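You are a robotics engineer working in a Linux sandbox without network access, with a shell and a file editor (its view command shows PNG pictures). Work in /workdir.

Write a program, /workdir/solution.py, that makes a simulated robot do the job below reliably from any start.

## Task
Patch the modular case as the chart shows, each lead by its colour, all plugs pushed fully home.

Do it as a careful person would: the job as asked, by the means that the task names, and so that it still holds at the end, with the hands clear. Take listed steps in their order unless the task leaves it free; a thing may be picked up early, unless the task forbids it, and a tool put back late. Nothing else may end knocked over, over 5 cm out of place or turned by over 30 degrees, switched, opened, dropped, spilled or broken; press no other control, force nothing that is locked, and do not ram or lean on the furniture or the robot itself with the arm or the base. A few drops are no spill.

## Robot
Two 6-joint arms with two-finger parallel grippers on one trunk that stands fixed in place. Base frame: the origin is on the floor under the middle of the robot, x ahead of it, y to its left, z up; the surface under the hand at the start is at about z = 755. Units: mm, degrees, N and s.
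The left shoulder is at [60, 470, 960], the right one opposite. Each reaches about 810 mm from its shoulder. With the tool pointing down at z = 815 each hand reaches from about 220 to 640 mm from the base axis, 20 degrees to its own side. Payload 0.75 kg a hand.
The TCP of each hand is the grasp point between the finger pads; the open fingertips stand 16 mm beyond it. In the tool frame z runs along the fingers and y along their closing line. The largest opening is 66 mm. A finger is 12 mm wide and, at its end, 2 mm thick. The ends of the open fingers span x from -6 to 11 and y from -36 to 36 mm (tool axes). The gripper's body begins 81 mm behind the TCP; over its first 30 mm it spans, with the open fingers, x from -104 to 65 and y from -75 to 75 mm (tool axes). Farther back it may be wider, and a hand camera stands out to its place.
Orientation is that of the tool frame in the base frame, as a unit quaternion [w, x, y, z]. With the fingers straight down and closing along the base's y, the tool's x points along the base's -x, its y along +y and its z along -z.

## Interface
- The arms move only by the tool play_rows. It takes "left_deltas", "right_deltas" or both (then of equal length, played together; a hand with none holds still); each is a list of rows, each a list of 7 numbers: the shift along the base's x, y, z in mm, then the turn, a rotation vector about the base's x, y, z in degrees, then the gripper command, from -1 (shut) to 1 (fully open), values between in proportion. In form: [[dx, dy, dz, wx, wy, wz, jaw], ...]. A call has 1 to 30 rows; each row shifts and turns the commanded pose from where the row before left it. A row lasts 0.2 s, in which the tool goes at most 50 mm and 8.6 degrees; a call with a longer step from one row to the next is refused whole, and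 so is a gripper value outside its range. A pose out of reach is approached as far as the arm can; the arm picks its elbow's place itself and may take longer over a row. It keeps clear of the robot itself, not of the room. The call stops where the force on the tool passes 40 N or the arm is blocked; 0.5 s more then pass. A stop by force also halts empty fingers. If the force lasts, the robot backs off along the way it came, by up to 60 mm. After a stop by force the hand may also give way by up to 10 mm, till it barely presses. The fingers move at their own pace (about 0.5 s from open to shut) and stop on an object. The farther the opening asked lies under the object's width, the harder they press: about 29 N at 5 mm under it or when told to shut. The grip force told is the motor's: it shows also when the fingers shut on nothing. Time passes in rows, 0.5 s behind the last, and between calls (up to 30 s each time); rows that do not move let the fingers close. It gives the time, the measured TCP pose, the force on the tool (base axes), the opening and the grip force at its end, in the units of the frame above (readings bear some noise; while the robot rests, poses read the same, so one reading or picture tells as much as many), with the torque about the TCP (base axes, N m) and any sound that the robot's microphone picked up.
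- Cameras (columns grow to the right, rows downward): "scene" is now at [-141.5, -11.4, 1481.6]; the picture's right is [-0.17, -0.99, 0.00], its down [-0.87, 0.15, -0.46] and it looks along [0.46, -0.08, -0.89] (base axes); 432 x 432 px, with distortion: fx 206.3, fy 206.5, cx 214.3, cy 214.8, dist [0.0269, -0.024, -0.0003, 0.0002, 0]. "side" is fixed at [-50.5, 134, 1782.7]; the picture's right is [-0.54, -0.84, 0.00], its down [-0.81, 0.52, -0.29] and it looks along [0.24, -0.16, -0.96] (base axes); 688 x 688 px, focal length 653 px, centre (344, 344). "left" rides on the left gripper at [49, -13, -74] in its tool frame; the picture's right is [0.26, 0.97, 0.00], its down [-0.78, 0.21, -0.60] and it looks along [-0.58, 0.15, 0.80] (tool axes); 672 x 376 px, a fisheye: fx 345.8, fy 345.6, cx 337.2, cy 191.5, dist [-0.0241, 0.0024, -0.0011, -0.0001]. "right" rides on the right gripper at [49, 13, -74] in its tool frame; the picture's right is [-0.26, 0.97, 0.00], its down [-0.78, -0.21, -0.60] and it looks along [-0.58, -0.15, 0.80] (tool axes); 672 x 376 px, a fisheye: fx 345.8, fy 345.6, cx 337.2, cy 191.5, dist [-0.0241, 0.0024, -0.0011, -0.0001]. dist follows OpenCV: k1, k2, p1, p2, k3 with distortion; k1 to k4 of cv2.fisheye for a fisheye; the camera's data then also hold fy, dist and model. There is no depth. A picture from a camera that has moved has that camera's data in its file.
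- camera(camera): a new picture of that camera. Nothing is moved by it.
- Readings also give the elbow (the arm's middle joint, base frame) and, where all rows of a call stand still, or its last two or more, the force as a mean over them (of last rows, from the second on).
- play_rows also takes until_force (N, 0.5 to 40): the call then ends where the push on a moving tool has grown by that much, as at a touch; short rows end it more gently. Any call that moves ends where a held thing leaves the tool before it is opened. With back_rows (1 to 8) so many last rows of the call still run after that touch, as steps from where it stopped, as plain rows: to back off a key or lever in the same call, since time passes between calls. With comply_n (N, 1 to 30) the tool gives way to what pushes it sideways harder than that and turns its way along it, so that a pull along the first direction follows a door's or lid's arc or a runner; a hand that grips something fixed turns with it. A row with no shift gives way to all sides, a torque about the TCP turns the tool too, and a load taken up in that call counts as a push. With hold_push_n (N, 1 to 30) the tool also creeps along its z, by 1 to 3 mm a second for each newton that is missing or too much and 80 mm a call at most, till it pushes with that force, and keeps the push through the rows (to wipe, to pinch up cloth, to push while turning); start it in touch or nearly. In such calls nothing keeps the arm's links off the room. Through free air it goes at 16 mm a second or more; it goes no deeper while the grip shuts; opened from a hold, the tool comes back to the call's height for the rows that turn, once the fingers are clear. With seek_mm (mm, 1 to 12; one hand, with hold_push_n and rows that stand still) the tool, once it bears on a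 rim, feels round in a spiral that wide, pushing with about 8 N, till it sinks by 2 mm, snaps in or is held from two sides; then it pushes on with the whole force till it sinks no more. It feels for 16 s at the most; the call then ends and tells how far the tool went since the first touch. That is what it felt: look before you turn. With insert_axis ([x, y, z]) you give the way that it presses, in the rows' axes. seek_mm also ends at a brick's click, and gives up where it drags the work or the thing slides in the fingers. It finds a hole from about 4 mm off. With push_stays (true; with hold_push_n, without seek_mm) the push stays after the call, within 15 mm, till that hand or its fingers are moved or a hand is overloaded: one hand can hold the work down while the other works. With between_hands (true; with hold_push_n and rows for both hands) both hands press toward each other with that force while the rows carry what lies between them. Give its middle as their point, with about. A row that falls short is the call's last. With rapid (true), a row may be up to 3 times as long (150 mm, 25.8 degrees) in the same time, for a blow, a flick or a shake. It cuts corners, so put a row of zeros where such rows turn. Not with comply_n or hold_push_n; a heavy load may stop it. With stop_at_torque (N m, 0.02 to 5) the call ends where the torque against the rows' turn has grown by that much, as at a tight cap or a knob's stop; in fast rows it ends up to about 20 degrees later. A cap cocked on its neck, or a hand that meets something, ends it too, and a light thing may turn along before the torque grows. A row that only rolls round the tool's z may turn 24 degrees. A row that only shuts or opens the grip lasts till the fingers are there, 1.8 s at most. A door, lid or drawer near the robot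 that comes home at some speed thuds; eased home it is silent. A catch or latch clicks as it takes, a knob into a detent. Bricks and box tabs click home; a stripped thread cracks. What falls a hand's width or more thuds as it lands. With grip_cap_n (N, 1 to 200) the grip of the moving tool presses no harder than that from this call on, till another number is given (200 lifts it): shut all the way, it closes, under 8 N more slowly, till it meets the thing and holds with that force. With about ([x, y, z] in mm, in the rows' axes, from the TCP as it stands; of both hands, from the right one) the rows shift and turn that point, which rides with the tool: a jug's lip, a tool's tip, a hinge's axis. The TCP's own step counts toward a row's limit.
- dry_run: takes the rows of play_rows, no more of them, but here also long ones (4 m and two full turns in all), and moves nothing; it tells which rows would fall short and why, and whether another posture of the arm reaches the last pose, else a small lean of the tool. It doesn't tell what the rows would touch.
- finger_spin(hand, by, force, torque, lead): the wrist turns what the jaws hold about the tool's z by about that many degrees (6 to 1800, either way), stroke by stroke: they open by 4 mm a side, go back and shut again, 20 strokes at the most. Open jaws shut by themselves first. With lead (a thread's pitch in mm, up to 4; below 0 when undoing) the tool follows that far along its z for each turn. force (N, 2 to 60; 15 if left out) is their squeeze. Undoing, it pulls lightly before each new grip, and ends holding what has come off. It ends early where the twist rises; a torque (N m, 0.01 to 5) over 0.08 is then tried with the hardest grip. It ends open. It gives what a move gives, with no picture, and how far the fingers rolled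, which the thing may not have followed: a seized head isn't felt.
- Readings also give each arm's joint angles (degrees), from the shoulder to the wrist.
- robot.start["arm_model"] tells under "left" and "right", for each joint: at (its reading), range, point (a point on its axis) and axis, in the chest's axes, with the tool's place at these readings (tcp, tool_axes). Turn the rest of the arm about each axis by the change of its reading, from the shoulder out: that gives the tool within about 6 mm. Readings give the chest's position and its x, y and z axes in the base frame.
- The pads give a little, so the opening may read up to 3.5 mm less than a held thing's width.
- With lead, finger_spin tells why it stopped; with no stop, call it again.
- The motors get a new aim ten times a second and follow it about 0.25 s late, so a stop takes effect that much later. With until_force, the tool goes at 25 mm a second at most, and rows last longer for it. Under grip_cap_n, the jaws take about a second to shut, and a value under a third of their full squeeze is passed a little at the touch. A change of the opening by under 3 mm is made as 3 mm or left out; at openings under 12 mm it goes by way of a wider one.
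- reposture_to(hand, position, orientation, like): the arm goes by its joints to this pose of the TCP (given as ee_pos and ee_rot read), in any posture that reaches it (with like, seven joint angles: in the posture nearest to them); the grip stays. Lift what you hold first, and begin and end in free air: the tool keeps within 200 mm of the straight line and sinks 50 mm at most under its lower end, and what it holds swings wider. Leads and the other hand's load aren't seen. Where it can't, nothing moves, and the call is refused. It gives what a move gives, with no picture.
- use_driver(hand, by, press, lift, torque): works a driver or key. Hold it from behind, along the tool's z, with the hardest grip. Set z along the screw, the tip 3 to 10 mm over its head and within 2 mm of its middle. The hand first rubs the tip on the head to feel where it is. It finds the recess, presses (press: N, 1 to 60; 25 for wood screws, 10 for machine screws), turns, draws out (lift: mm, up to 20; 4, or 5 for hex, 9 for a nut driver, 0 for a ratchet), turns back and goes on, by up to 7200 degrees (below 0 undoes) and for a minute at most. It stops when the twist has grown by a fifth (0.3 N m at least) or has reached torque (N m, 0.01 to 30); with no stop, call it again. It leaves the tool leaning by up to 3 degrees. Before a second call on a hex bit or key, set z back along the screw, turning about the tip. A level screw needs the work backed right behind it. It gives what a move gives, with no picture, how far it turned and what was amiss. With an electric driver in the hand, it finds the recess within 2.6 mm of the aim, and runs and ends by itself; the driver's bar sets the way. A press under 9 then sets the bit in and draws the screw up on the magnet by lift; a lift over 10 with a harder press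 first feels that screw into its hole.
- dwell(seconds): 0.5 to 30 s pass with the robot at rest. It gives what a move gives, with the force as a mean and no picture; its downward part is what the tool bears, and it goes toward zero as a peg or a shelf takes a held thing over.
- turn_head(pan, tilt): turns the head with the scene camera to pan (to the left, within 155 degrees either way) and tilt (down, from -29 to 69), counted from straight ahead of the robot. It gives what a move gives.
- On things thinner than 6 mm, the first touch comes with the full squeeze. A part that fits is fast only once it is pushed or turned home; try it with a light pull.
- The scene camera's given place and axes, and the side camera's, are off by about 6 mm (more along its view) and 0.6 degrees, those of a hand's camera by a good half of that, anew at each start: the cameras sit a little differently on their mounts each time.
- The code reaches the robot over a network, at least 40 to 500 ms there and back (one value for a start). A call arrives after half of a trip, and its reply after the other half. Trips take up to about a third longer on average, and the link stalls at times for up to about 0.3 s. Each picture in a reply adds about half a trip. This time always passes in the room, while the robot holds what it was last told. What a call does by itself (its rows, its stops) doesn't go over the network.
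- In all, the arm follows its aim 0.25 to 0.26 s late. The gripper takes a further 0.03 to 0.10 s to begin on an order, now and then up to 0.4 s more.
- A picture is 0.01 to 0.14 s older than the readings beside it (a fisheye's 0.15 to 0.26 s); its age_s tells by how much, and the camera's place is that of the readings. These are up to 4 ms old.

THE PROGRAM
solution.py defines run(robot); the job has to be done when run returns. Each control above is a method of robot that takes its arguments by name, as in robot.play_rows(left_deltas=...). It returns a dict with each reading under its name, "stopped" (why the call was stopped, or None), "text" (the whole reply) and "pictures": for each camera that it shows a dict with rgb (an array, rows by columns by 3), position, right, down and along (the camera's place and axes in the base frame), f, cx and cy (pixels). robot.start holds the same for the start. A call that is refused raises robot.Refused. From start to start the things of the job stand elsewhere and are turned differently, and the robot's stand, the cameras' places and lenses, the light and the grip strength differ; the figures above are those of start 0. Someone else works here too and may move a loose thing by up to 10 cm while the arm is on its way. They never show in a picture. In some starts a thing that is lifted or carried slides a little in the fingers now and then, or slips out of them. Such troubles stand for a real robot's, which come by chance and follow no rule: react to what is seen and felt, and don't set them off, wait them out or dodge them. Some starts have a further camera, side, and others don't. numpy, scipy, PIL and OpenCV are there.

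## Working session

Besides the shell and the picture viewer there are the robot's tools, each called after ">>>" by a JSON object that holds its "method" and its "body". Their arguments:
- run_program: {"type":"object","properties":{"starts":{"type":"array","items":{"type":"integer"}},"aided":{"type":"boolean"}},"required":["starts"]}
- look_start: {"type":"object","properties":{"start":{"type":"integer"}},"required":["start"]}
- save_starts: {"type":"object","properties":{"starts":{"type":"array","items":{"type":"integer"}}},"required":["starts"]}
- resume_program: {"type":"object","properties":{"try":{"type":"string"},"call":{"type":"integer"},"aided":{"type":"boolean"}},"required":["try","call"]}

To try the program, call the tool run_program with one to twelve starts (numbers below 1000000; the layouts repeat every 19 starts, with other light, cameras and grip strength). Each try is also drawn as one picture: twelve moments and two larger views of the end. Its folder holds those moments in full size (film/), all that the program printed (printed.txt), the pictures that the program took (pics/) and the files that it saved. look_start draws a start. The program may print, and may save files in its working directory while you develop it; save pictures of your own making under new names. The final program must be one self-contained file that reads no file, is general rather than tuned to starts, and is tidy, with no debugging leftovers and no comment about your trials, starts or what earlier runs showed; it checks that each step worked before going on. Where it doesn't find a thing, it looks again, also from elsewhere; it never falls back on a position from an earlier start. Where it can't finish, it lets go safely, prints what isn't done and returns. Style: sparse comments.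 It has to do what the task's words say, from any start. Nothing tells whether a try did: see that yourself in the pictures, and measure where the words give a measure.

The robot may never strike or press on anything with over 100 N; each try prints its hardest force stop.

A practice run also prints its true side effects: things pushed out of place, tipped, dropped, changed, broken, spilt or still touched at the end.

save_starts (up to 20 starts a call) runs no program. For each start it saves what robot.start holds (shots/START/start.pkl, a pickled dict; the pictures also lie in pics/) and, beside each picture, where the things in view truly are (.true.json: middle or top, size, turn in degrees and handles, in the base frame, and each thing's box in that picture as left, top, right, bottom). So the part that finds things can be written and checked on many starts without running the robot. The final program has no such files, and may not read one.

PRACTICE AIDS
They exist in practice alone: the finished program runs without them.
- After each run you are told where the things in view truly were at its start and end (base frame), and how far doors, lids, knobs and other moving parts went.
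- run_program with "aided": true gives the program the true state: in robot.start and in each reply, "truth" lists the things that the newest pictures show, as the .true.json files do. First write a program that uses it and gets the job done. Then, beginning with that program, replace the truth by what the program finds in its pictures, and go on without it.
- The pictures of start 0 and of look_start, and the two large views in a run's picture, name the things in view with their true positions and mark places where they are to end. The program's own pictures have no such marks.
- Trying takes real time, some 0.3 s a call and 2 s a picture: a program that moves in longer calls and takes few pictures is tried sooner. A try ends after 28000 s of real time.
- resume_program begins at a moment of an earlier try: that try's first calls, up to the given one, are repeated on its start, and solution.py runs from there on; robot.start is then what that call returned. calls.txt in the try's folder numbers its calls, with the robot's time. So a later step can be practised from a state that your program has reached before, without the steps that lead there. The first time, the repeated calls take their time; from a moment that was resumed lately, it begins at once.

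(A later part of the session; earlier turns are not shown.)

```bash
cd /workdir && sed -n 255,500p src/g_job.py
```

```text
        raise Setback("the lead lies where no hand gets at it")

    def fetch(self, colour):
        rig, (arm, plug, lean) = self.rig, self.hover(colour)
        level = self.site.level_at(plug.centre)
        for height, reach in ((60, 25), (22, 15)):
            rig.settle(arm, self.pick_pose(plug, lean, height), within=4)
            found = lying_plugs(rig.look(arm), colour, level, plug.centre, reach, SHADE)
            found = [p for p in found if angle(p.axis, plug.axis) < 40]
            if not found:
                raise Setback("the plug is no longer where it was seen")
            plug = found[0]
        self.note("lying", arm, colour, plug, lean)
        for height in (9, 4, 1.5, 0):
            rig.move({arm: self.pick_pose(plug, lean, height)}, speed=8)
        self.grip(arm, plug)
        rig.move({arm: self.pick_pose(plug, lean, 45)}, speed=15)
        self.measure(arm)

    def grip(self, arm, plug):
        self.rig.jaws(arm, 0)
        if arm.width < HOLDING_WIDTH:
            raise Setback("the fingers missed the plug")
        self.held[arm], self.sights[arm] = plug.moved(inv(arm.T)), []

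    def release(self, arm):
        self.held.pop(arm, None)
        self.rig.jaws(arm, 26)

    def measure(self, arm, place=3.0, degrees=6.0, doubt=0.05):
        """Finds how the plug sits in the fingers, by earlier pictures too unless it has clearly slid; gives the view."""
        view = self.rig.look(arm)
        sight = held_sight(view)
        plug = held_plug([sight], self.held[arm], place, degrees)
        if plug.score < 0.55:
            guesses = (held_guess(20), held_guess(50), held_guess(25, 5, 22))
            plug = best_of([plug] + [held_plug([sight], guess, 6, 12) for guess in guesses])
        sights = self.sights[arm][-3:] + [sight]
        self.note("alone", plug)
        if len(sights) > 1:
            joint = held_plug(sights, self.held[arm], 1.5, 3)
            plug, sights = (joint, sights) if sight.rate(joint) > plug.score - doubt else (plug, [sight])
        self.note("held", arm, plug, len(sights), sight.rate(plug))
        self.held[arm], self.sights[arm] = plug, sights
        if arm.width < HOLDING_WIDTH or plug.score < 0.33:
            raise Setback("the plug is not seen in the fingers")
        return view

    def pivot(self, arm):
        """Swings the plug toward the fingers' direction by leaning its pin on the case's cheek."""
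        rig, out, slant, extra = self.rig, self.panel.T[:3, 1] * arm.sign, self.slant_for(arm), 4.0
        for _ in range(3):
            plug = self.held[arm]
            start = slant_of(plug)
            if start < slant + 7:
                return
            hinge = plug.centre + plug.axis * ((PAD - plug.centre) @ plug.axis)
            length = norm(plug.tip - hinge) - PIN_RADIUS
            ball = self.site.at(45, arm.sign * (PANEL_Y + PIN_RADIUS), -24)

            def leaning(share, back):
                tilt = min(start - slant, 15) * (1 - share)
                swing = np.radians(start + (slant - start) * share - tilt)
                R = facing(bearing(out), tilt)
                return pose(R, ball + (length * np.sin(swing) + back) * out + length * np.cos(swing) * UP - R @ hinge)

            if (arm.T[:3, 3] - ball) @ out < 40:
                rig.shift(arm, UP * max(HANG_HEIGHT - 40 - arm.T[2, 3], 0), speed=15)
                rig.move({arm: shifted(leaning(0, 70), UP * 300 - self.panel.T[:3, 0] * 40)}, speed=20)
            rig.move({arm: shifted(leaning(0, 20), UP * 15)}, speed=20)
            rig.settle(arm, leaning(0, 5), within=2, speed=10)
            rig.follow({arm: [leaning(share, -extra) for share in np.linspace(0, 1, 10)]}, free=False)
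            rig.shift(arm, out * 35 + UP * 15, speed=12)
            axis = held_guess(slant).axis
            self.held[arm], self.sights[arm] = Plug(hinge + axis * ((plug.centre - hinge) @ plug.axis), axis), []
            self.measure(arm, 4, 10)
            extra += np.clip(0.4 * (slant_of(self.held[arm]) - slant), 0, 4)

    def put_down(self, arm):
        """Lets a hand's end of the lead go without a fall: it then hangs from the other hand or lies on something."""
        rig, other = self.rig, self.rig.other(arm)
        if other in self.held:
            self.meet()
            rig.shift(other, UP * 170, speed=15)
        elif not self.placed():
            T = pose(facing(arm.sign * 90, PICK_TILT), self.site.at(20, arm.sign * 400, 300))
            rig.move({arm: shifted(arm.T, UP * max(T[2, 3] - arm.T[2, 3], 0))}, speed=15)
            rig.move({arm: T}, speed=20)
            rig.move({arm: pose(T[:3, :3], self.site.at(60, arm.sign * 270, 50 - CASE_HEIGHT))}, speed=15)
        else:
            rig.shift(arm, UP * (self.site.level_at(arm.T[:3, 3]) + 70 - arm.T[2, 3]), speed=10)
        self.release(arm)
        self.leave(arm)

    # Taking the hanging end

    def plumb_line(self):
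        """Where a lead is hung: a point level with the hand that holds it."""
        return np.array([min(145, self.panel.T[0, 3] - 165), 0, HANG_HEIGHT])

    def station(self, holder, azimuth=HANG_AZIMUTHS[0]):
        R = facing(-holder.sign * azimuth, slant_of(self.held[holder]))
        return pose(R, self.plumb_line() + 55 * unit(R[:, 0] * [1, 1, 0]) - [0, 4 * holder.sign, 0])

    def meet(self, azimuth=70):
        x = self.plumb_line()[0]
        self.rig.move({arm: pose(facing(-arm.sign * azimuth, 26), [x, arm.sign * 90, 960]) for arm in self.arms}, speed=15)

    def hang(self, holder):
        """Lifts the lead by its one end and lets the other end hang before the free hand."""
        rig, s, x = self.rig, holder.sign, self.plumb_line()[0]
        taker = rig.other(holder)
        taker.opening = FULL_OPENING
        goals = {taker: pose(facing(s * 80, 28), [x + 5, -s * 130, 960])}
        if wrapped(bearing(-holder.T[:3, 0]) * s) > -5:
            spot = holder.T[:2, 3] + [-20, s * 60]
            rig.move({holder: pose(facing(s * 90, 0), [*spot, max(900, holder.T[2, 3])])}, speed=20)
            rig.move({holder: pose(facing(s * 60, -10), [*spot, HANG_HEIGHT])}, speed=25, eased=True)
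            rig.move(goals | {holder: pose(facing(-s * 20, 15), [x - 10, s * 230, HANG_HEIGHT])}, eased=True)
            goals = {}
        else:
            rig.shift(holder, UP * (HANG_HEIGHT - holder.T[2, 3]), speed=15)
        rig.move({holder: self.station(holder)}, eased=True)
        if goals:
            rig.move(goals)

    def await_hanging(self, taker, centre):
        plug = None
        for _ in range(10):
            view = self.rig.look(taker)
            before, plug = plug, hanging_plug(view, self.colour, centre)
            self.note("hanging", taker, self.colour, plug, plug.centre - centre)
            if before and max(plug.score, before.score) < FOUND:
                break
            if before and min(plug.score, before.score) > FOUND:
                sway = plug.centre - before.centre
                if norm(np.cross(sway, unit(plug.centre - view.eye))) < 1.3 and norm(sway) < 9:
                    return plug
            self.rig.act("dwell", seconds=0.9)
        return None

    def way_to(self, taker, plug, side):
        """The tool's axes for taking a hanging plug, and the side to set it off to; None if the hand has no room."""
        slant, kink, azimuth = self.slant_for(taker) + 2, angle(plug.axis, -UP), -taker.sign * 80
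        if kink < PLUMB:
            return facing(azimuth, slant, 9 * side), side
        bend = turn(unit(np.cross(-UP, plug.axis)) * kink)
        cord = plug.centre - 45 * plug.axis + np.outer(range(0, 200, 5), UP)

        def room(R, side):
            T = taking(plug, R, side)
            gaps = np.linalg.norm(hand_points(taker, T, FULL_OPENING)[:, None] - cord, axis=2)
            merits = [self.site.merit(taker, taking(plug, R, side, back), FULL_OPENING) for back in (0, 67)]
            return min(gaps.min() - 8, *merits, 10)

        # A hand that comes aslant keeps the cord on the holder's side of it.
        ways = [(bend @ facing(azimuth + off, slant, 9 * side), side)
                for off in range(-45, 46, 15) for side in (0, -1, 1) if off * side <= 15]
        ways = [(room(R, side) - 3 * abs(side) - angle(R[:, 1], facing(azimuth)[:, 1]) / 25, R, side) for R, side in ways]
        merit, R, side = max(ways, key=lambda way: way[0])
        return (R, side) if merit > -2 else None

    def offer(self, holder, taker):
        """Turns the hanging lead until the free hand has a way to its plug; gives the plug and that way."""
        for azimuth in itertools.islice(self.turns, len(HANG_AZIMUTHS)):
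            T = self.station(holder, azimuth)
            if norm(gap(T, holder.T)[3:]) > 10:
                self.rig.move({holder: T}, speed=10, spin=3, eased=True)
            centre = holder.T[:3, 3] - 40 * unit(holder.T[:3, 0] * [1, 1, 0]) - 250 * UP
            plug = self.await_hanging(taker, centre)
            way = plug and self.way_to(taker, plug, int(np.copysign(1, (centre - plug.centre)[0] * taker.sign)))
            self.note("way", way and (turn_of(way[0] @ facing(-taker.sign * 80, 27).T), way[1]))
            if way:
                return plug, way
        self.withdraw(taker)
        self.put_down(holder)
        raise Setback("the hanging plug was not seen at rest where the hand can take it")

    def take_hanging(self, taker):
        rig, holder, colour = self.rig, self.rig.other(taker), self.colour
        plug, way = self.offer(holder, taker)

        def refit(sights, *spread):
            return fit_plug(sights, plug, hanging_spread(plug, sights[-1].view.eye, *spread), first=6000, size=200, seeds=3)

        sights = []
        for back, aside in ((67, 42), (43, -5)):
            rig.move({taker: taking(plug, *way, back, aside)}, speed=15)
            sights.append(Sight(rig.look(taker), colour))
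            plug = refit(sights, 4, 8, 3, 4)
            plug = best_of([plug, refit(sights[-1:], 3, 4, 2, 3)])
            self.note("near", taker, colour, plug)
        if plug.score < FOUND:
            raise Setback("the hanging plug was lost from sight")
        rig.move({taker: taking(plug, *way, 24, 7)}, speed=10)
        for _ in range(4):
            rig.settle(taker, taking(plug, *way), within=1.5, speed=6)
            plug = refit([Sight(rig.look(taker), colour)], 4, 4, 3, 3)
            miss = gap(taking(plug, *way), taker.T)[:3] @ taker.T[:3, :3] @ turn([0, SLANTS[0], 0])
            self.note("there", taker, colour, plug, plug.moved(inv(taker.T)).centre, miss)
            if plug.score < FOUND or np.all(np.abs(miss) < [1.8, 8, 3.5]):
                break
        self.grip(taker, plug)
        # Lowering the other end at once could hook the cord over this hand's body.
        rig.move({taker: shifted(taking(plug, *way, 80), UP * 45)}, speed=12)
        self.meet()
        self.measure(taker, 4, 8)
        self.measure(holder)

    # Plugging in

    def approaches(self, arm, key, plug=None):
        """The ways for an arm to plug a jack, as merit and azimuth; the best comes first."""
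        plug, mouth = plug or self.held.get(arm, GOOD_GRIP), self.panel.jack(key)
        cords = [bearing(self.panel.jack(end) - mouth) for end in self.placed() if end != key]

        def merit(azimuth):
            room = self.site.merit(arm, over(mouth, -HOME_DEPTH, plug, azimuth), 26, key)
            over_cord = any(abs(wrapped(cord - azimuth)) > 120 for cord in cords)
            return room - (abs(azimuth + arm.sign * 50) / 20 + 6 * over_cord) * np.clip(room / 10, 0, 1)
        return sorted(((merit(azimuth), azimuth) for azimuth in -arm.sign * np.arange(10, 125, 10)), reverse=True)

    def ease(self, arm, key, plug=None):
        return self.approaches(arm, key, plug)[0][0]

    def berth(self, arm, key, grips):
        """The jack to plug, and the grip for it: the one asked for, or else a free one nearby where the other arm takes over."""
        taken, other = self.site.seated.keys() | self.marked[self.colour], self.rig.other(arm)
        plans = sorted(itertools.product([key, *(JACKS.keys() - taken)], grips),
                       key=lambda plan: 32 * (plan[0] != key) + norm(JACKS[plan[0]] - JACKS[key]) + 4 * slant_of(plan[1]))
        for jack, grip in plans:
            if self.ease(arm, jack, grip) > 2 and (jack == key or self.ease(other, jack, GOOD_GRIP) > 2):
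                return jack, grip
        raise Setback("no jack is within reach")

    def slant_for(self, arm):
        """The slant at which an arm is to hold its end of the lead, allowing for getting a little less."""
        key = min(self.marked[self.colour], key=lambda key: arm.sign * key[1])
        return slant_of(self.berth(arm, key, [held_guess(slant - 4) for slant in SLANTS])[1]) + 4

    def azimuth_for(self, arm, key, pressing=True):
        """The best way to a jack; for pressing, one at which the robot lets the hand do so fully."""
        ways = self.approaches(arm, key)
        ways = [way for way in ways if way[0] > min(ways[0][0] - 1, 4)]
        for _, azimuth in ways if pressing else ():
            if not self.rig.shortfall(arm, over(self.panel.jack(key), -HOME_DEPTH - 3, ON_SHOULDER, azimuth), push=29):
```

```bash
cd /workdir && cat src/c_arm.py
```

```text
JOINTS = [0, 1, 3, 4, 5, 6]
DOWN = np.diag([-1.0, 1.0, -1.0])
FULL_OPENING = 66.0
STICTION = np.array([0.15, 1.05, 0.32, 0.12, 0.18, 0.15])  # degrees
STIFFNESS = np.array([27.0, 46.0, 69.0, 12.0, 33.0, 6.0])  # N mm / square degree


def facing(azimuth, tilt=0.0, lean=0.0):
    """Tool axes with the fingers tilted toward an azimuth and the camera trailing."""
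    return turn([0, 0, azimuth]) @ turn([lean, 0, 0]) @ turn([0, -tilt, 0]) @ DOWN


def bearing(v):
    return float(np.degrees(np.arctan2(v[1], v[0])))


def wrapped(degrees):
    return (degrees + 180) % 360 - 180


class Chain:
    def __init__(self, start, side):
        model = start["arm_model"][side]
        chest = pose(np.array(start["chest axes"]).T, start["chest position"])
        self.rest = np.array(model["at"])[JOINTS]
        self.limits = np.array(model["range"])[JOINTS]
        self.points = apply(chest, np.array(model["point"])[JOINTS])
        self.axes = unit(np.array(model["axis"])[JOINTS] @ chest[:3, :3].T)
        self.tool = chest @ pose(np.array(model["tool_axes"]).T, model["tcp"])
        self.shoulder = self.points[1]

    def forward(self, q, jacobian=False):
        R, t, points, axes = np.eye(3), np.zeros(3), [], []
        for r, point, axis in zip(turn(self.axes * (q - self.rest)[:, None]), self.points, self.axes):
            points.append(R @ point + t)
            axes.append(R @ axis)
            t = t + R @ (point - r @ point)
            R = R @ r
        T = np.eye(4)
        T[:3, :3], T[:3, 3] = R @ self.tool[:3, :3], R @ self.tool[:3, 3] + t
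        if not jacobian:
            return T
        axes = np.array(axes)
        return T, np.vstack([np.radians(np.cross(axes, T[:3, 3] - points).T), axes.T])

    def inverse(self, T, q):
        q, weight = np.array(q, float), np.repeat([1.0, 3.0], 3)
        for _ in range(30):
            now, J = self.forward(q, True)
            error, J = gap(T, now) * weight, J * weight[:, None]
            if np.abs(error).max() < 0.02:
                break
            step = np.linalg.solve(J.T @ J + 0.02 * np.eye(6), J.T @ error)
            q += step * min(1, 25 / np.abs(step).max())
        return q

    def stretch(self, T):
        """Distance from the shoulder to the wrist when the tool is at T."""
        return norm(apply(T, [0, 0, -200]) - self.shoulder)

    def posture(self, T):
        """Joint angles for T with the elbow up and the wrist bent down; None if there are none."""
        if self.stretch(T) > 594:
            return None
        spin = self.axes[0, 2]
        out = bearing(apply(T, [0, 0, -200]) - self.shoulder)
        roll = wrapped(out - bearing(T[:3, 1]) + 90)
        q = np.array([spin * out, 5, 110, 0, 70, spin * roll])
        q = wrapped(self.inverse(T, q))
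        if q[4] < 0:
            q = wrapped(self.inverse(T, q * [1, 1, 1, 1, -1, 1] + [0, 0, 0, 180, 0, 180]))
        within = np.all(q > self.limits[:, 0] + 4) and np.all(q < self.limits[:, 1] - 4)
        return q if within and np.abs(gap(T, self.forward(q))).max() < 0.5 else None


class Arm:
    """q: joint readings; bias: what the cameras showed them to be off by; aim: the commanded angles."""

    load = np.zeros(6)

    def __init__(self, start, side):
        self.side, self.sign = side, 1 if side == "left" else -1
        self.chain = Chain(start, side)
        self.bias = np.zeros(6)
        self.opening = FULL_OPENING
        self.read(start)
        self.aim = self.q.copy()
        self.heading = np.zeros(6)
        self.lens = View(start["pictures"][side])
        self.lens.arm, self.lens.width = self, FULL_OPENING
        self.mount = inv(self.reading) @ self.lens.T

    def read(self, reply):
        w, x, y, z = reply[self.side + "_ee_rot"]
        self.reading = pose(Rotation.from_quat([x, y, z, w]).as_matrix(), reply[self.side + "_ee_pos"])
        self.q = self.chain.inverse(self.reading, np.array(reply[self.side + "_joint angles"])[JOINTS])
        self.force = np.array(reply[self.side + "_ft_force"])
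        self.width = reply[self.side + "_gripper_width"]

    @property
    def T(self):
        return self.chain.forward(self.q + self.bias)

    def route(self, goal):
        """The poses on the way to the goal, by fraction: a straight line, turning the way the joints allow."""
        start, q = self.T, self.q + self.bias
        whole = gap(goal, start)
        end = self.chain.posture(goal) if norm(whole[3:]) > 60 else None
        if end is None:
            return lambda s: nudged(start, whole * s)
        return lambda s: pose(self.chain.forward(q + (end - q) * s)[:3, :3], start[:3, 3] + whole[:3] * s)

    def aims(self, poses, push=0.0):
        """Commands that lead through the poses, with each joint led ahead by its stiction and its share of a push down."""
        at, aim, aims = self.q, self.aim - self.load, []
        q = self.q + self.bias
        for T in poses:
            q = self.chain.inverse(T, q)
            step = q - self.bias - at
            moves = np.abs(step) > 0.04
            self.heading = np.where(moves, np.sign(step), self.heading)
            at = at + step * moves
            aim = np.where(moves, at + STICTION * self.heading, aim)
            aims.append(aim)
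        before, self.load = self.load, -push * self.chain.forward(q, True)[1][2] / STIFFNESS
        return list(aims + np.linspace(before, self.load, len(aims) + 1)[1:])

    def rows(self, aims):
        poses = [self.chain.forward(q) for q in [self.aim] + aims]
        return [np.r_[gap(b, a), self.opening / 33 - 1] for a, b in zip(poses, poses[1:])]


class Rig:
    def __init__(self, robot):
        self.robot = robot
        self.left, self.right = (Arm(robot.start, side) for side in SIDES)
        self.arms = (self.left, self.right)
        self.reply = robot.start
        self.resting, self.heard = False, ""

    def other(self, arm):
        return self.right if arm is self.left else self.left

    def ask(self, control, **arguments):
        try:
            return getattr(self.robot, control)(**arguments)
        except self.robot.Refused as refusal:
            raise Setback(f"the robot refused: {refusal}") from refusal

    def act(self, control, **arguments):
        self.reply, self.resting = self.ask(control, **arguments), control == "dwell"
        for arm in self.arms:
            arm.read(self.reply)

    def play(self, aims):
        """Plays joint commands; False if the robot fell short."""
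        rows = {arm: np.array(arm.rows(aims[arm])) for arm in aims}
        size = np.max([np.maximum(np.linalg.norm(r[:, :3], axis=1) / 49, np.linalg.norm(r[:, 3:6], axis=1) / 8.5)
                       for r in rows.values()], 0)
        parts = np.maximum(np.ceil(size), 1).astype(int)
        for arm, r in rows.items():
            r[:, :6] /= parts[:, None]
            rows[arm] = np.repeat(r, parts, 0).tolist()
        for first in range(0, parts.sum(), 30):
            self.act("play_rows", **{arm.side + "_deltas": r[first:first + 30] for arm, r in rows.items()})
            self.heard += "".join(line for line in self.reply["text"].splitlines() if line.startswith("heard"))
            stopped = self.reply["stopped"]
            if stopped or "out of reach" in self.reply["text"]:
                for arm in aims:
                    if stopped or not arm.load.any():
                        arm.aim, arm.load = arm.q.copy(), np.zeros(6)
                if stopped:
                    raise Setback(f"the robot {stopped.split(';')[0]}")
                return False
        for arm in aims:
            arm.aim = aims[arm][-1]
        return True

    def follow(self, paths, free=True, push=0.0):
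        """Leads hands through poses; in free air, what they then miss by is taken as the offset of the commands."""
        before = {arm: arm.q for arm in paths}
        done = self.play({arm: arm.aims(poses, push) for arm, poses in paths.items()})
        for arm in paths if done and free else ():
            way = np.abs(arm.q - before[arm])
            due = np.where(way > 0.4, arm.q + STICTION * arm.heading, np.clip(arm.aim, arm.q - STICTION, arm.q + STICTION))
            arm.aim = arm.aim + (due - arm.aim) * np.interp(way.max(), [1, 4], [0.6, 1])
        return done

    def move(self, goals, speed=30.0, spin=7.0, eased=False, **options):
        """Moves hands to poses at so many mm and degrees a row."""
        routes = {arm: arm.route(goal) for arm, goal in goals.items()}
        rows = 1.0
        for route in routes.values():
            steps = np.array([gap(route(s + 0.125), route(s)) for s in np.arange(0, 1, 0.125)])
            rows = max(rows, 8 * np.linalg.norm(steps[:, :3], axis=1).max() / speed,
                       8 * np.linalg.norm(steps[:, 3:], axis=1).max() / spin)
        share = np.linspace(0, 1, int(np.ceil(rows * (1.5 if eased else 1))) + 1)[1:]
        if eased:
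            share = (1 - np.cos(np.pi * share)) / 2
        return self.follow({arm: [route(s) for s in share] for arm, route in routes.items()}, **options)

    def shift(self, arm, by, **options):
        return self.move({arm: shifted(arm.T, by)}, **options)

    def settle(self, arm, goal, within=1.0, tries=3, **options):
        """Moves, and corrects until the readings are at the goal."""
        for _ in range(tries):
            if not self.move({arm: goal}, **options):
                return False
            if norm(gap(goal, arm.T)[:3]) < within:
                break
        return True

    def shortfall(self, arm, T, push=0.0):
        """By how many mm the robot would stop short of a nearby pose, to keep clear of itself."""
        row = arm.rows(copy.copy(arm).aims([T], push))[0].tolist()
        text = self.ask("dry_run", **{arm.side + "_deltas": [row]})["text"]
        return max(map(float, re.findall(r"short by ([\d.]+)", text)), default=0.0)

    def jaws(self, arm, opening):
        arm.opening = opening
        self.play({arm: [arm.aim] * 3})

    def picture(self, camera):
        if not self.resting:
            self.act("dwell", seconds=0.5)
        return View(self.ask("camera", camera=camera)["pictures"][camera])

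    def look(self, arm):
        view = self.picture(arm.side)
        view.T = view.expected = arm.T @ arm.mount
        view.arm, view.q, view.width = arm, arm.q, arm.width
        return view


class Calibration:
    """A Kalman filter for the case's frame, the arms' joint offsets and their cameras' mounts."""

    CASE = [10, 10, 3, 0.05, 0.05, 1.5]
    ARM = [1, 0.7, 0.8, 2.5, 1.7, 3, 2.5, 2.5, 2.5, 0.3, 0.3, 0.3]
    NOISE = np.diag(np.repeat([0.4, 0.1], 3) ** 2)

    def __init__(self, panel, arms):
        self.panel, self.arms = panel, arms
        self.case, self.mounts = panel.T, [arm.mount for arm in arms]
        self.x = np.zeros(30)
        self.P = np.diag(np.r_[self.CASE, self.ARM, self.ARM] ** 2)

    def _camera(self, view, x):
        i = self.arms.index(view.arm)
        own = x[6 + 12 * i:18 + 12 * i]
        return view.arm.chain.forward(view.q + own[:6]) @ nudged(self.mounts[i], own[6:])

    def predict(self, view):
        view.T = view.expected = self._camera(view, self.x)

    def loosen(self, T):
        """Forgets where on the desk the case was; it is now about at T."""
        self.case = self.panel.T = nudged(self.panel.T, gap(T, self.panel.T) * [1, 1, 0, 0, 0, 1])
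        self.x[:6] = 0
        self.P[:6], self.P[:, :6] = 0, 0
        self.P[:6, :6] = np.diag(np.square([40, 40, 0.5, 0.05, 0.05, 8]))

    def add(self, view):
        """Takes in a view that the panel has corrected; False if it contradicts the earlier ones."""
        seen, x = inv(self.panel.T) @ view.T, self.x
        for _ in range(3):
            miss, H = slopes(lambda x: gap(self._camera(view, x), nudged(self.case, x[:6]) @ seen), x)
            surprise = H @ (x - self.x) - miss
            weight = np.linalg.inv(H @ self.P @ H.T + view.spread + self.NOISE)
            gain = self.P @ H.T @ weight
            x = self.x + gain @ surprise
        if surprise @ weight @ surprise > 60:
            return False
        self.x, self.P = x, self.P - gain @ H @ self.P
        self.panel.T = nudged(self.case, x[:6])
        for arm, mount, own in zip(self.arms, self.mounts, x[6:].reshape(2, 12)):
            arm.bias, arm.mount = own[:6], nudged(mount, own[6:])
        return True
```

```bash
cd /workdir && ls runs | tail -20; cat o.sh; ./o.sh 040_start2098 "push|neck|standing|snap|review|entered" 200 | tail -60
```

```text
026_start1012
026_start1016
026_start21
026_start22
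026_start24
026_start28
026_start29
027_start29
028_start22
029_start29
030_start29
031_start29
032_start29
033_start2091
033_start2093
033_start2098
033_start2100
033_start2101
033_start2104
040_start2098
#!/bin/bash
# o.sh RUN [grep pattern]
sed 's/\[ */[/g; s/  */ /g' runs/$1/out.txt | grep -E "${2:-.}" | cut -c1-${3:-200}
#44 t=1051 p7 entered [0.8 -2.2 -1.4]
#74 t=1081 p14 push 6 2 [0.1 0.7 -9.1] [-1.5 8.8 2.1] 
#75 t=1082 p14 push 12 2 [-0. 0.6 -11.4] [-0.4 4.1 6.1] 
#77 t=1083 p15 entered [-0. 0.3 -11.4]
#78 t=1085 p15 push 14 5 [-0. -0.1 -15.3] [1.6 -4.6 7.8] 
#79 t=1086 p15 push 18 5 [-0. -0.1 -18.9] [-0.8 1.2 8.2] 
#80 t=1087 p15 push 22 5 [-0. -0.2 -18.9] [-2.1 5. 9.3] 
#81 t=1088 p15 push 22 8 [0.3 -0.3 -20.4] [-2.9 12.2 12.9] 
#82 t=1089 p15 push 23 11 [0.2 -0.7 -25.3] [5.1 -13.6 17.2] 
#83 t=1090 p15 push 28 11 [0.3 -0.7 -27.1] [5.6 -14.7 18.8] 
#88 t=1095 p16 standing [0.47 c=[234.4 -129.3 824.9] ax=[-0.0, 0.01, -1.0]] | T z=816 err=[-2.7 0.8 -1.1] tilt 0.5/1 dir 2.2 [-0.2 -0.2 -27.2]
#91 t=1100 p16 neck 6.0 [0.2 -1.3 0.3 -0.3 -0.2 0.3]
 >>#92 ['heard: snap']
#92 t=1101 p16 push 27 8 [-0.3 -0.5 -28. ] [4.8 -15.2 17. ] heard: snap
#97 t=1106 p17 standing [0.42 c=[234.6 -129. 820.8] ax=[0.0, 0.02, -1.0]] | T z=812 err=[-2.3 1.1 -1.2] tilt 1.0/1 dir 2.7 [0.4 0.4 -31.3]
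#116 t=1129 p20 push 8 2 [0.5 0.3 -7.7] [0.2 4.7 6.3] 
#117 t=1130 p20 push 11 2 [0.1 0.1 -11.2] [-0.8 -1.3 6.9] 
#119 t=1131 p21 entered [0. -0.1 -11.6]
#120 t=1133 p21 push 15 5 [0.4 0.1 -14.9] [1.8 2.1 10.1] 
#121 t=1134 p21 push 18 5 [0.7 -0. -17.6] [-1.4 3. 11. ] 
#122 t=1135 p21 push 21 5 [1.1 0.4 -19.2] [-1.6 0.1 16.4] 
#123 t=1136 p21 push 22 8 [1.4 0.7 -20. ] [-0.7 -0.8 20.3] 
#124 t=1137 p21 push 23 11 [1.2 0.5 -20.5] [3. 0. 16.9] 
#129 t=1143 p22 standing [0.62 c=[235.2 -288.9 832.1] ax=[0.0, 0.0, -1.0]] | T z=823 err=[-0.8 1.2 -0.9] tilt 0.3/1 dir 2.2 [0.1 0. -20. ]
#133 t=1148 p22 neck 5.2 [1.1 1.2 3.5 0.8 -0.5 0.4]
#134 t=1149 p22 push 16 8 [2.7 2.3 -14. ] [-1.5 -10.3 22.1] 
#135 t=1150 p22 push 17 11 [1.4 1.2 -16.9] [-0.4 1.6 21.3] 
#136 t=1151 p22 push 20 11 [1.4 1.1 -18.8] [1.3 0.4 24.7] 
#137 t=1152 p22 push 22 14 [1.4 0.8 -20.5] [3.6 0.8 26.3] 
 >>#138 ['heard: snap']
#138 t=1153 p22 push 24 17 [1.3 0.8 -23. ] [7.3 3.9 28.3] heard: snap
#143 t=1159 p23 standing [0.58 c=[234.9 -288.9 823.7] ax=[0.02, 0.0, -1.0]] | T z=814 err=[-0.9 1.1 -0.3] tilt 1.2/1 dir 1.2 [0.5 -0.1 -28.4]
#166 t=1195 p29 review F0:0.61/31 F1:0.61/32 F2:0.53/31 F3:0.58/31 F5:0.59/31 F7:0.59/32 B0:0.56/31 B2:0.61/31 B3:0.49/31 B5:0.56/31 B6:0.57/31 B7:0.56/31
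```

```bash
cd /workdir && sed -n 496,530p src/g_job.py; for d in runs/0[12][0-9]_start* runs/03*_start* runs/040*; do [ -f $d/out.txt ] && sed 's/\[ */[/g; s/  */ /g' $d/out.txt | grep "standing" | grep "T z=81[0-9]" | sed -E "s/.*standing \[([0-9.]+) .*T z=([0-9]+).*\[[^ ]+ [^ ]+ ([^ ]+) ?\]$/\2 \1 \3 ${d#runs/}/"; done | sort -n | awk '{z[$1]=z[$1]" "$3} END{for(k in z) print k, z[k]}' | sort -n | cut -c1-1500
```

```text
        """The best way to a jack; for pressing, one at which the robot lets the hand do so fully."""
        ways = self.approaches(arm, key)
        ways = [way for way in ways if way[0] > min(ways[0][0] - 1, 4)]
        for _, azimuth in ways if pressing else ():
            if not self.rig.shortfall(arm, over(self.panel.jack(key), -HOME_DEPTH - 3, ON_SHOULDER, azimuth), push=29):
                return azimuth
        return ways[0][1]

    def sight_jack(self, view, key):
        """Where a jack is by the readings of the arm that took the view; None if the panel isn't seen where it was."""
        view.slack = (1.5, 0.3)
        found = self.panel.locate(view, 5)
        self.note("panel", found, apply(view.expected @ inv(view.T), self.panel.jack(key)) - self.panel.jack(key))
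        return apply(view.expected @ inv(view.T), self.panel.jack(key)) if found else None

    def push(self, arm, plug, mouth, azimuth, deepest, force, hardest):
        """Pushes a plug down its jack, harder where it sticks; True if it snapped home."""
        rig, rig.heard = self.rig, ""

        def depth():
            return mouth[2] - apply(arm.T, plug.tip)[2]

        def aim_at(deep, push):
            return rig.follow({arm: [over(mouth, -deep, plug, azimuth)] * 2}, free=False, push=push)

        with contextlib.suppress(Setback):
            while force <= hardest and depth() < deepest and "snap" not in rig.heard:
                before = depth()
                if not aim_at(before + 3, force):
                    break
                self.note("push", round(before + 3), force, apply(arm.T, plug.tip) - mouth, arm.force, rig.heard)
                force += 3 * (depth() - before < 2)
            if deepest >= PARKED_DEPTH:
                aim_at(depth(), 0)
        return "snap" in rig.heard
812  -38.8 -37.9 -30.5 -30.6 -29.8 -29.5 -31.3 -31.4 -31.6 -31.3 -32.1 -29.1 -29.7 -30.9 -31.2 -31.5 -29.5 -30.3 -31.1 -31.9 -28.3 -29.4 -31. -31.3 -31.6 -31.6 -29.9 -30. -31. -31.1 -29.4 -30.3 -30.8 -30.9 -31.1 -31.1 -29. -29.3 -30.6 -31.1 -31.2 -33.4 -29.2 -29.3 -29.7 -29.8 -30.8 -30.9 -31. -31.2 -32.1 -29.7 -30.1 -30.5 -30.7 -30.9 -31. -31.1 -31.2 -31.2 -31.4 -29.2 -29.5 -31. -31.2 -31.3 -31.4 -31.4 -31.6 -31.6 -32. -30.5 -31.1 -31.3 -31.3 -31.5 -31.5 -32. -28.9 -31. -31.4 -31.4 -31.5 -31.6 -31.6 -31.6 -32. -30.6 -30.7 -30.7 -31. -31.1 -31.1 -31.2 -31.2 -31.2 -31.3 -31.4 -31.4 -31.4 -31.5 -31.9 -31.9 -30.8 -31. -31. -31.1 -31.2 -31.2 -31.3 -31.4 -31.5 -31.5 -31.6 -31.6 -31.7 -31.7 -31.9 -28.8 -29.1 -30.7 -30.8 -30.9 -31.1 -31.1 -31.1 -31.2 -31.2 -31.2 -31.2 -31.4 -31.4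 -31.5 -31.5 -31.6 -31.7 -31.8 -32.1 -30.9 -31.1 -31.1 -31.2 -31.2 -31.3 -31.3 -31.3 -31.3 -31.4 -31.5 -31.6 -31.6 -31.7 -31.7 -30.6 -30.8 -31. -31. -31.1 -31.2 -31.4 -31.4 -31.5 -31.5 -31.6 -31.6 -31.7 -31.8 -31.9 -32. -32. -32.1 -32.1 -31.1 -31.2 -31.3 -31.3 -31.4 -31.5 -31.6 -31.6 -31.7 -31.7 -31.7 -31.7 -31.8 -31.8 -31.9 -30.9 -31.2 -31.2 -31.5 -31.5 -31.6 -31.6 -31.7 -31.7 -31.8 -31.8 -31.9 -31.9 -32.4 -31.1 -31.4 -31.8 -31.8 -32. -31.7 -31.7
813  -24.9 -32.5 -29.1 -32.2 -28.1 -29.5 -30.7 -28.8 -29.3 -28.4 -28.6 -29.5 -29.5 -30.7 -29.1 -31.2 -29.7 -29.8 -30.6 -30.6 -30.9 -31. -31. -31.3 -28.7 -29.2 -30.6 -30.8 -31.1 -29.9 -30.2 -30.7 -30.9 -31.1 -31.3 -31.4 -31.8 -28.7 -30.9 -31. -31.1 -31.1 -31.2 -31.4 -31.6 -31.7 -29. -29.3 -29.4 -29.5 -29.7 -30. -30.9 -31.4 -31.4 -31.5 -31.6 -31.7 -29.4 -31.2 -31.2 -31.3 -31.3 -31.7 -32. -29.5 -29.8 -31.3 -31.3 -31.4 -32. -29.3 -31.2 -31.6 -29.4 -31.6 -31.8 -29.6 -30.3 -31.6 -31.3 -31.8
814  -29.3 -28. -19.6 -28.4 -28.4 -28.1 -28.3 -31.3
815  -27.4 -27.8 -27.2 -28.3 -27.2 -28.7
816  -27.8 -27.2 -27.2 -27.3 -26.2 -26.5 -27.7 -26.5 -25.9 -27.
817  -26.6 -25.3
818  -24.6 -24.5 -25.3 -23.6 -24.8 -25.4 -24.9 -25.3 -24.7
819  -24. -23.6 -24.4 -23.9 -24.3
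```

```bash
cd /workdir && cat dev.py | head -150; cat mkplan.py
```

```text
import pickle,time
np.set_printoptions(precision=1,suppress=True,linewidth=200)
LOG=[]; CALLS=[]; DEV=dict(truth=None,verbose=True)
class Spy:
    def __init__(s,robot): s._r=robot; s.start=robot.start; s.Refused=robot.Refused; s.n=0; s.t=0; DEV['truth']=robot.start.get('truth'); DEV['spy']=s
    def __getattr__(s,name):
        if name=='dry_run': return lambda **kw: (setattr(s,'n',s.n+1), s._r.dry_run(**kw))[1]
        def call(**kw):
            L=getattr(s._r,name)(**kw); s.n+=1; s.t=L.get('time',s.t)
            CALLS.append((s.n,name,kw,{k:v for k,v in L.items() if k not in('pictures','truth')}))
            if name=='camera':
                DEV['truth']=L.get('truth'); DEV['shot']=L['pictures'][kw['camera']]
            else:
                extra=[l[:230] for l in L['text'].split('\n') if not l.startswith(('time','left_','right_','chest','head','left joints','right joints','stops so far'))]
                if extra: print(f'   >>#{s.n}',extra)
            return L
        return call
_move,_look,_jaws=Rig.move,Rig.look,Rig.jaws
def move(s,goals,*a,**k):
    r=_move(s,goals,*a,**k)
    if DEV['verbose']:
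        for arm,T in goals.items(): print(f"#{s.robot.n} t={s.robot.t} {arm.side[0]} {arm.T[:3,3]} miss={gap(arm.T,T)} F={arm.force} w={arm.width} q={arm.q.round().astype(int)}")
    return r
def note(cam,v,rig,**kw):
    sh=dict(DEV['shot']); sh['jpg']=cv2.imencode('.jpg',sh.pop('rgb')[...,::-1],[cv2.IMWRITE_JPEG_QUALITY,98,cv2.IMWRITE_JPEG_SAMPLING_FACTOR,cv2.IMWRITE_JPEG_SAMPLING_FACTOR_444])[1]
    import traceback; who=[f.name for f in traceback.extract_stack()[:-2]][-3:]
    LOG.append(dict(cam=cam,name='/'.join(who),shot=sh,T=v.T.copy(),T0=v.T.copy(),call=rig.robot.n,time=rig.robot.t,truth=DEV['truth'],arms={a.side:dict(T=a.T,q=a.q,bias=a.bias,mount=a.mount,width=a.width,opening=a.opening,cast=getattr(a,'cast',None)) for a in rig.arms},**kw))
    if 0: print(f'   pic {len(LOG)-1} {cam} {who[-1]}')
def look(s,arm):
    v=_look(s,arm); note(arm.side,v,s); return v
def fmt(p): return f'[{p.score:.2f} c={p.centre} ax={p.axis.round(2).tolist()}]'
def vs_truth(p,colour):
    P=true_plugs(colour)
    if not P: return ''
    c,d,tilt=min(P,key=lambda k:norm(k[0]-p.centre)); return f'| T z={c[2]:.0f} err={p.centre+10*p.axis-c} tilt {angle(p.axis,-UP):.1f}/{tilt}'+('' if d is None else f' dir {angle(d,p.axis):.1f}')
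class Pk(pickle.Pickler):
    def persistent_id(s,o):
        if isinstance(o,type) and globals().get(o.__name__) is o and o.__module__==Job.__module__: return o.__name__
        if isinstance(o,Spy): return 'spy'
class Upk(pickle.Unpickler):
    def persistent_load(s,n): return DEV['spy'] if n=='spy' else globals()[n]
def checkpoint(j):
    keep=j.sights; j.sights={a:[] for a in keep}
    with open(f'ck_{j.rig.robot.n}.pkl','wb') as f: Pk(f).dump(j)
    j.sights=keep
def jnote(s,what,*a):
    head=f'#{s.rig.robot.n} t={s.rig.robot.t:.0f} p{len(LOG)-1} {what}'
    if what=='state':
        DEV['setbacks']=DEV.get('setbacks',0)
        if s.rig.robot.t>DEV.get('limit',1750): raise RuntimeError('dev time limit')
        DEV['colour']=a[0]; checkpoint(s); print(head,a[0],[x.side[0] for x in s.held],[k for k,c in s.site.seated.items() if c==a[0]])
    elif what=='alone': DEV['alone']=a[0]
    elif what=='held':
        arm,p,n,own=a; alone=DEV['alone']; colour=DEV['colour']; w=p.moved(arm.T); LOG[-1]['plug']=(w.centre,w.axis); LOG[-1]['colour']=colour; LOG[-1]['inhand']=(p.centre,p.axis)
        print(head,arm.side[0],f'{p.score:.2f} n{n} slant {slant_of(p):.1f} c={p.centre} tip={p.tip} (own {own:.2f} alone {alone.score:.2f} {slant_of(alone):.1f} {norm(alone.tip-p.tip):.1f}) w={arm.width}',vs_truth(w,colour))
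    elif what in('hanging','near','there','lying','standing'):
        arm,colour,p=a[:3]; LOG[-1]['plug']=(p.centre,p.axis); LOG[-1]['colour']=colour; print(head,fmt(p),vs_truth(p,colour),*a[3:])
    elif what=='done':
        v=s.rig.picture('scene'); note('scene',v,s.rig)
        print(head,a[0],[(t['name'].split()[0],[round(x) for x in apply(inv(s.panel.T),t['centre'])],round(t['top_z']-806)) for t in DEV['truth'] or [] if t['name'].endswith('modular lead') and t['name'].split()[0] in s.site.seated.values()],[[round(x) for x in t['centre']-s.panel.jack(min(JACKS,key=lambda k:norm(s.panel.jack(k)-t['centre'])))*[1,1,0]] for t in DEV['truth'] or [] if t['name']==a[0]+' modular plug'])
    elif what=='review': print(head,' '.join(f'{"FB"[k[0]]}{k[1]}:{v[0]:.2f}/{v[1]:.0f}' for k,v in a[0].items()))
    else: print(head,*a)
Job.note=jnote
def jaws(s,arm,o):
    _jaws(s,arm,o)
    if DEV['verbose']: print(f'#{s.robot.n} jaws {arm.side[0]} {o} -> {arm.width}')
Rig.move,Rig.look,Rig.jaws=move,look,jaws
def snap(rig,cam):
    v=View(rig.robot.camera(camera=cam)['pictures'][cam]); note(cam,v,rig); return v
def dump():
    pickle.dump(LOG,open('log.pkl','wb'))
def true_plugs(name):
    P=[t for t in DEV['truth'] or [] if t['name']==name+' modular plug']; L=[t for t in DEV['truth'] or [] if t['name']==name+' modular lead']
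    out=[]
    for t in P:
        c=np.array(t['centre']); d=None
        if L:
            rear=min(np.array(L[0]['corners']),key=lambda k:abs(norm(k-c)-33))
            if abs(norm(rear-c)-33)<3: d=unit(c-rear)
        out.append((c,d,t['tilt']))
    return out
def tr(name): print('   T',name,[(c,None if d is None else d.round(2).tolist(),t) for c,d,t in true_plugs(name)])
_follow=Rig.follow; STEPS=[]
def follow(s,paths,*a,**k):
    pre={arm:(arm.q.copy(),arm.heading.copy(),arm.aim.copy(),arm.chain.inverse(p[-1],arm.q+arm.bias)-arm.bias) for arm,p in paths.items()}
    try: return _follow(s,paths,*a,**k)
    finally:
        for arm,(q,h,aim,goal) in pre.items(): STEPS.append(dict(n=s.robot.n,side=arm.side,q0=q,h0=h,aim0=aim,goal=goal,q1=arm.q.copy(),h1=arm.heading.copy(),free=k.get('free',True),rows=len(paths[arm]),F=arm.force))
Rig.follow=follow
class Tee:
    def __init__(s): s.f=open('out.txt','w')
    def write(s,t): s.f.write(t); s.f.flush()
    def flush(s): pass
RESUME=None
def run(robot):
    import sys,traceback
    t0=time.time(); DEV['verbose']=False; spy=Spy(robot); old=sys.stdout; sys.stdout=Tee(); end='ok'
    try:
        if RESUME and robot.start['time']>1:
            for path in RESUME:
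                j=Upk(open(path,'rb')).load()
                if abs(j.rig.reply['time']-robot.start['time'])<1.5: break
            spy.n=int(path.split('_')[-1][:-4]); j.rig.resting=False
        else: j=Job(spy)
        main(j)
    except Setback as e: end=f'SETBACK {e}'
    except Exception: end=traceback.format_exc()[-600:]
    finally: print(end); sys.stdout=old; dump(); pickle.dump(STEPS,open('steps.pkl','wb')); pickle.dump(CALLS,open('calls.pkl','wb')); print(end,'sim',spy.t,'wall',round(time.time()-t0))
# mkplan.py '{start:(faults,leads)}' -> e20.py
import sys,glob,json
P=eval(sys.argv[1]); K={}
for s in P:
    f=(sorted(glob.glob(f'runs/*_start{s}/pics/000_left.json'))+glob.glob(f'shots/{s}/pics/*left.json'))[0]; K[tuple(json.load(open(f))['position'])]=P[s]
src=open('e19.py').read(); src=src[:src.index('PLANS=')]
src+=f'''PLANS={K}
def main(j):
    p=j.rig.robot.start['pictures']['left']['position']; k=min(PLANS,key=lambda k:norm(np.subtract(k,p))); faults,leads=PLANS[k]
    j.attempt(j.prepare,3); FAULTS.update(faults); print('PLAN',FAULTS,j.panel.T[:3,3]); DEV['limit']=1500
    if leads:
        for c in leads.split(): j.patch(c)
    else:
        for step in (j.patch_all,j.review,j.patch_all): j.attempt(step)
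    print('UNDONE',j.undone())
'''
open('e20.py','w').write(src); print(K)
```

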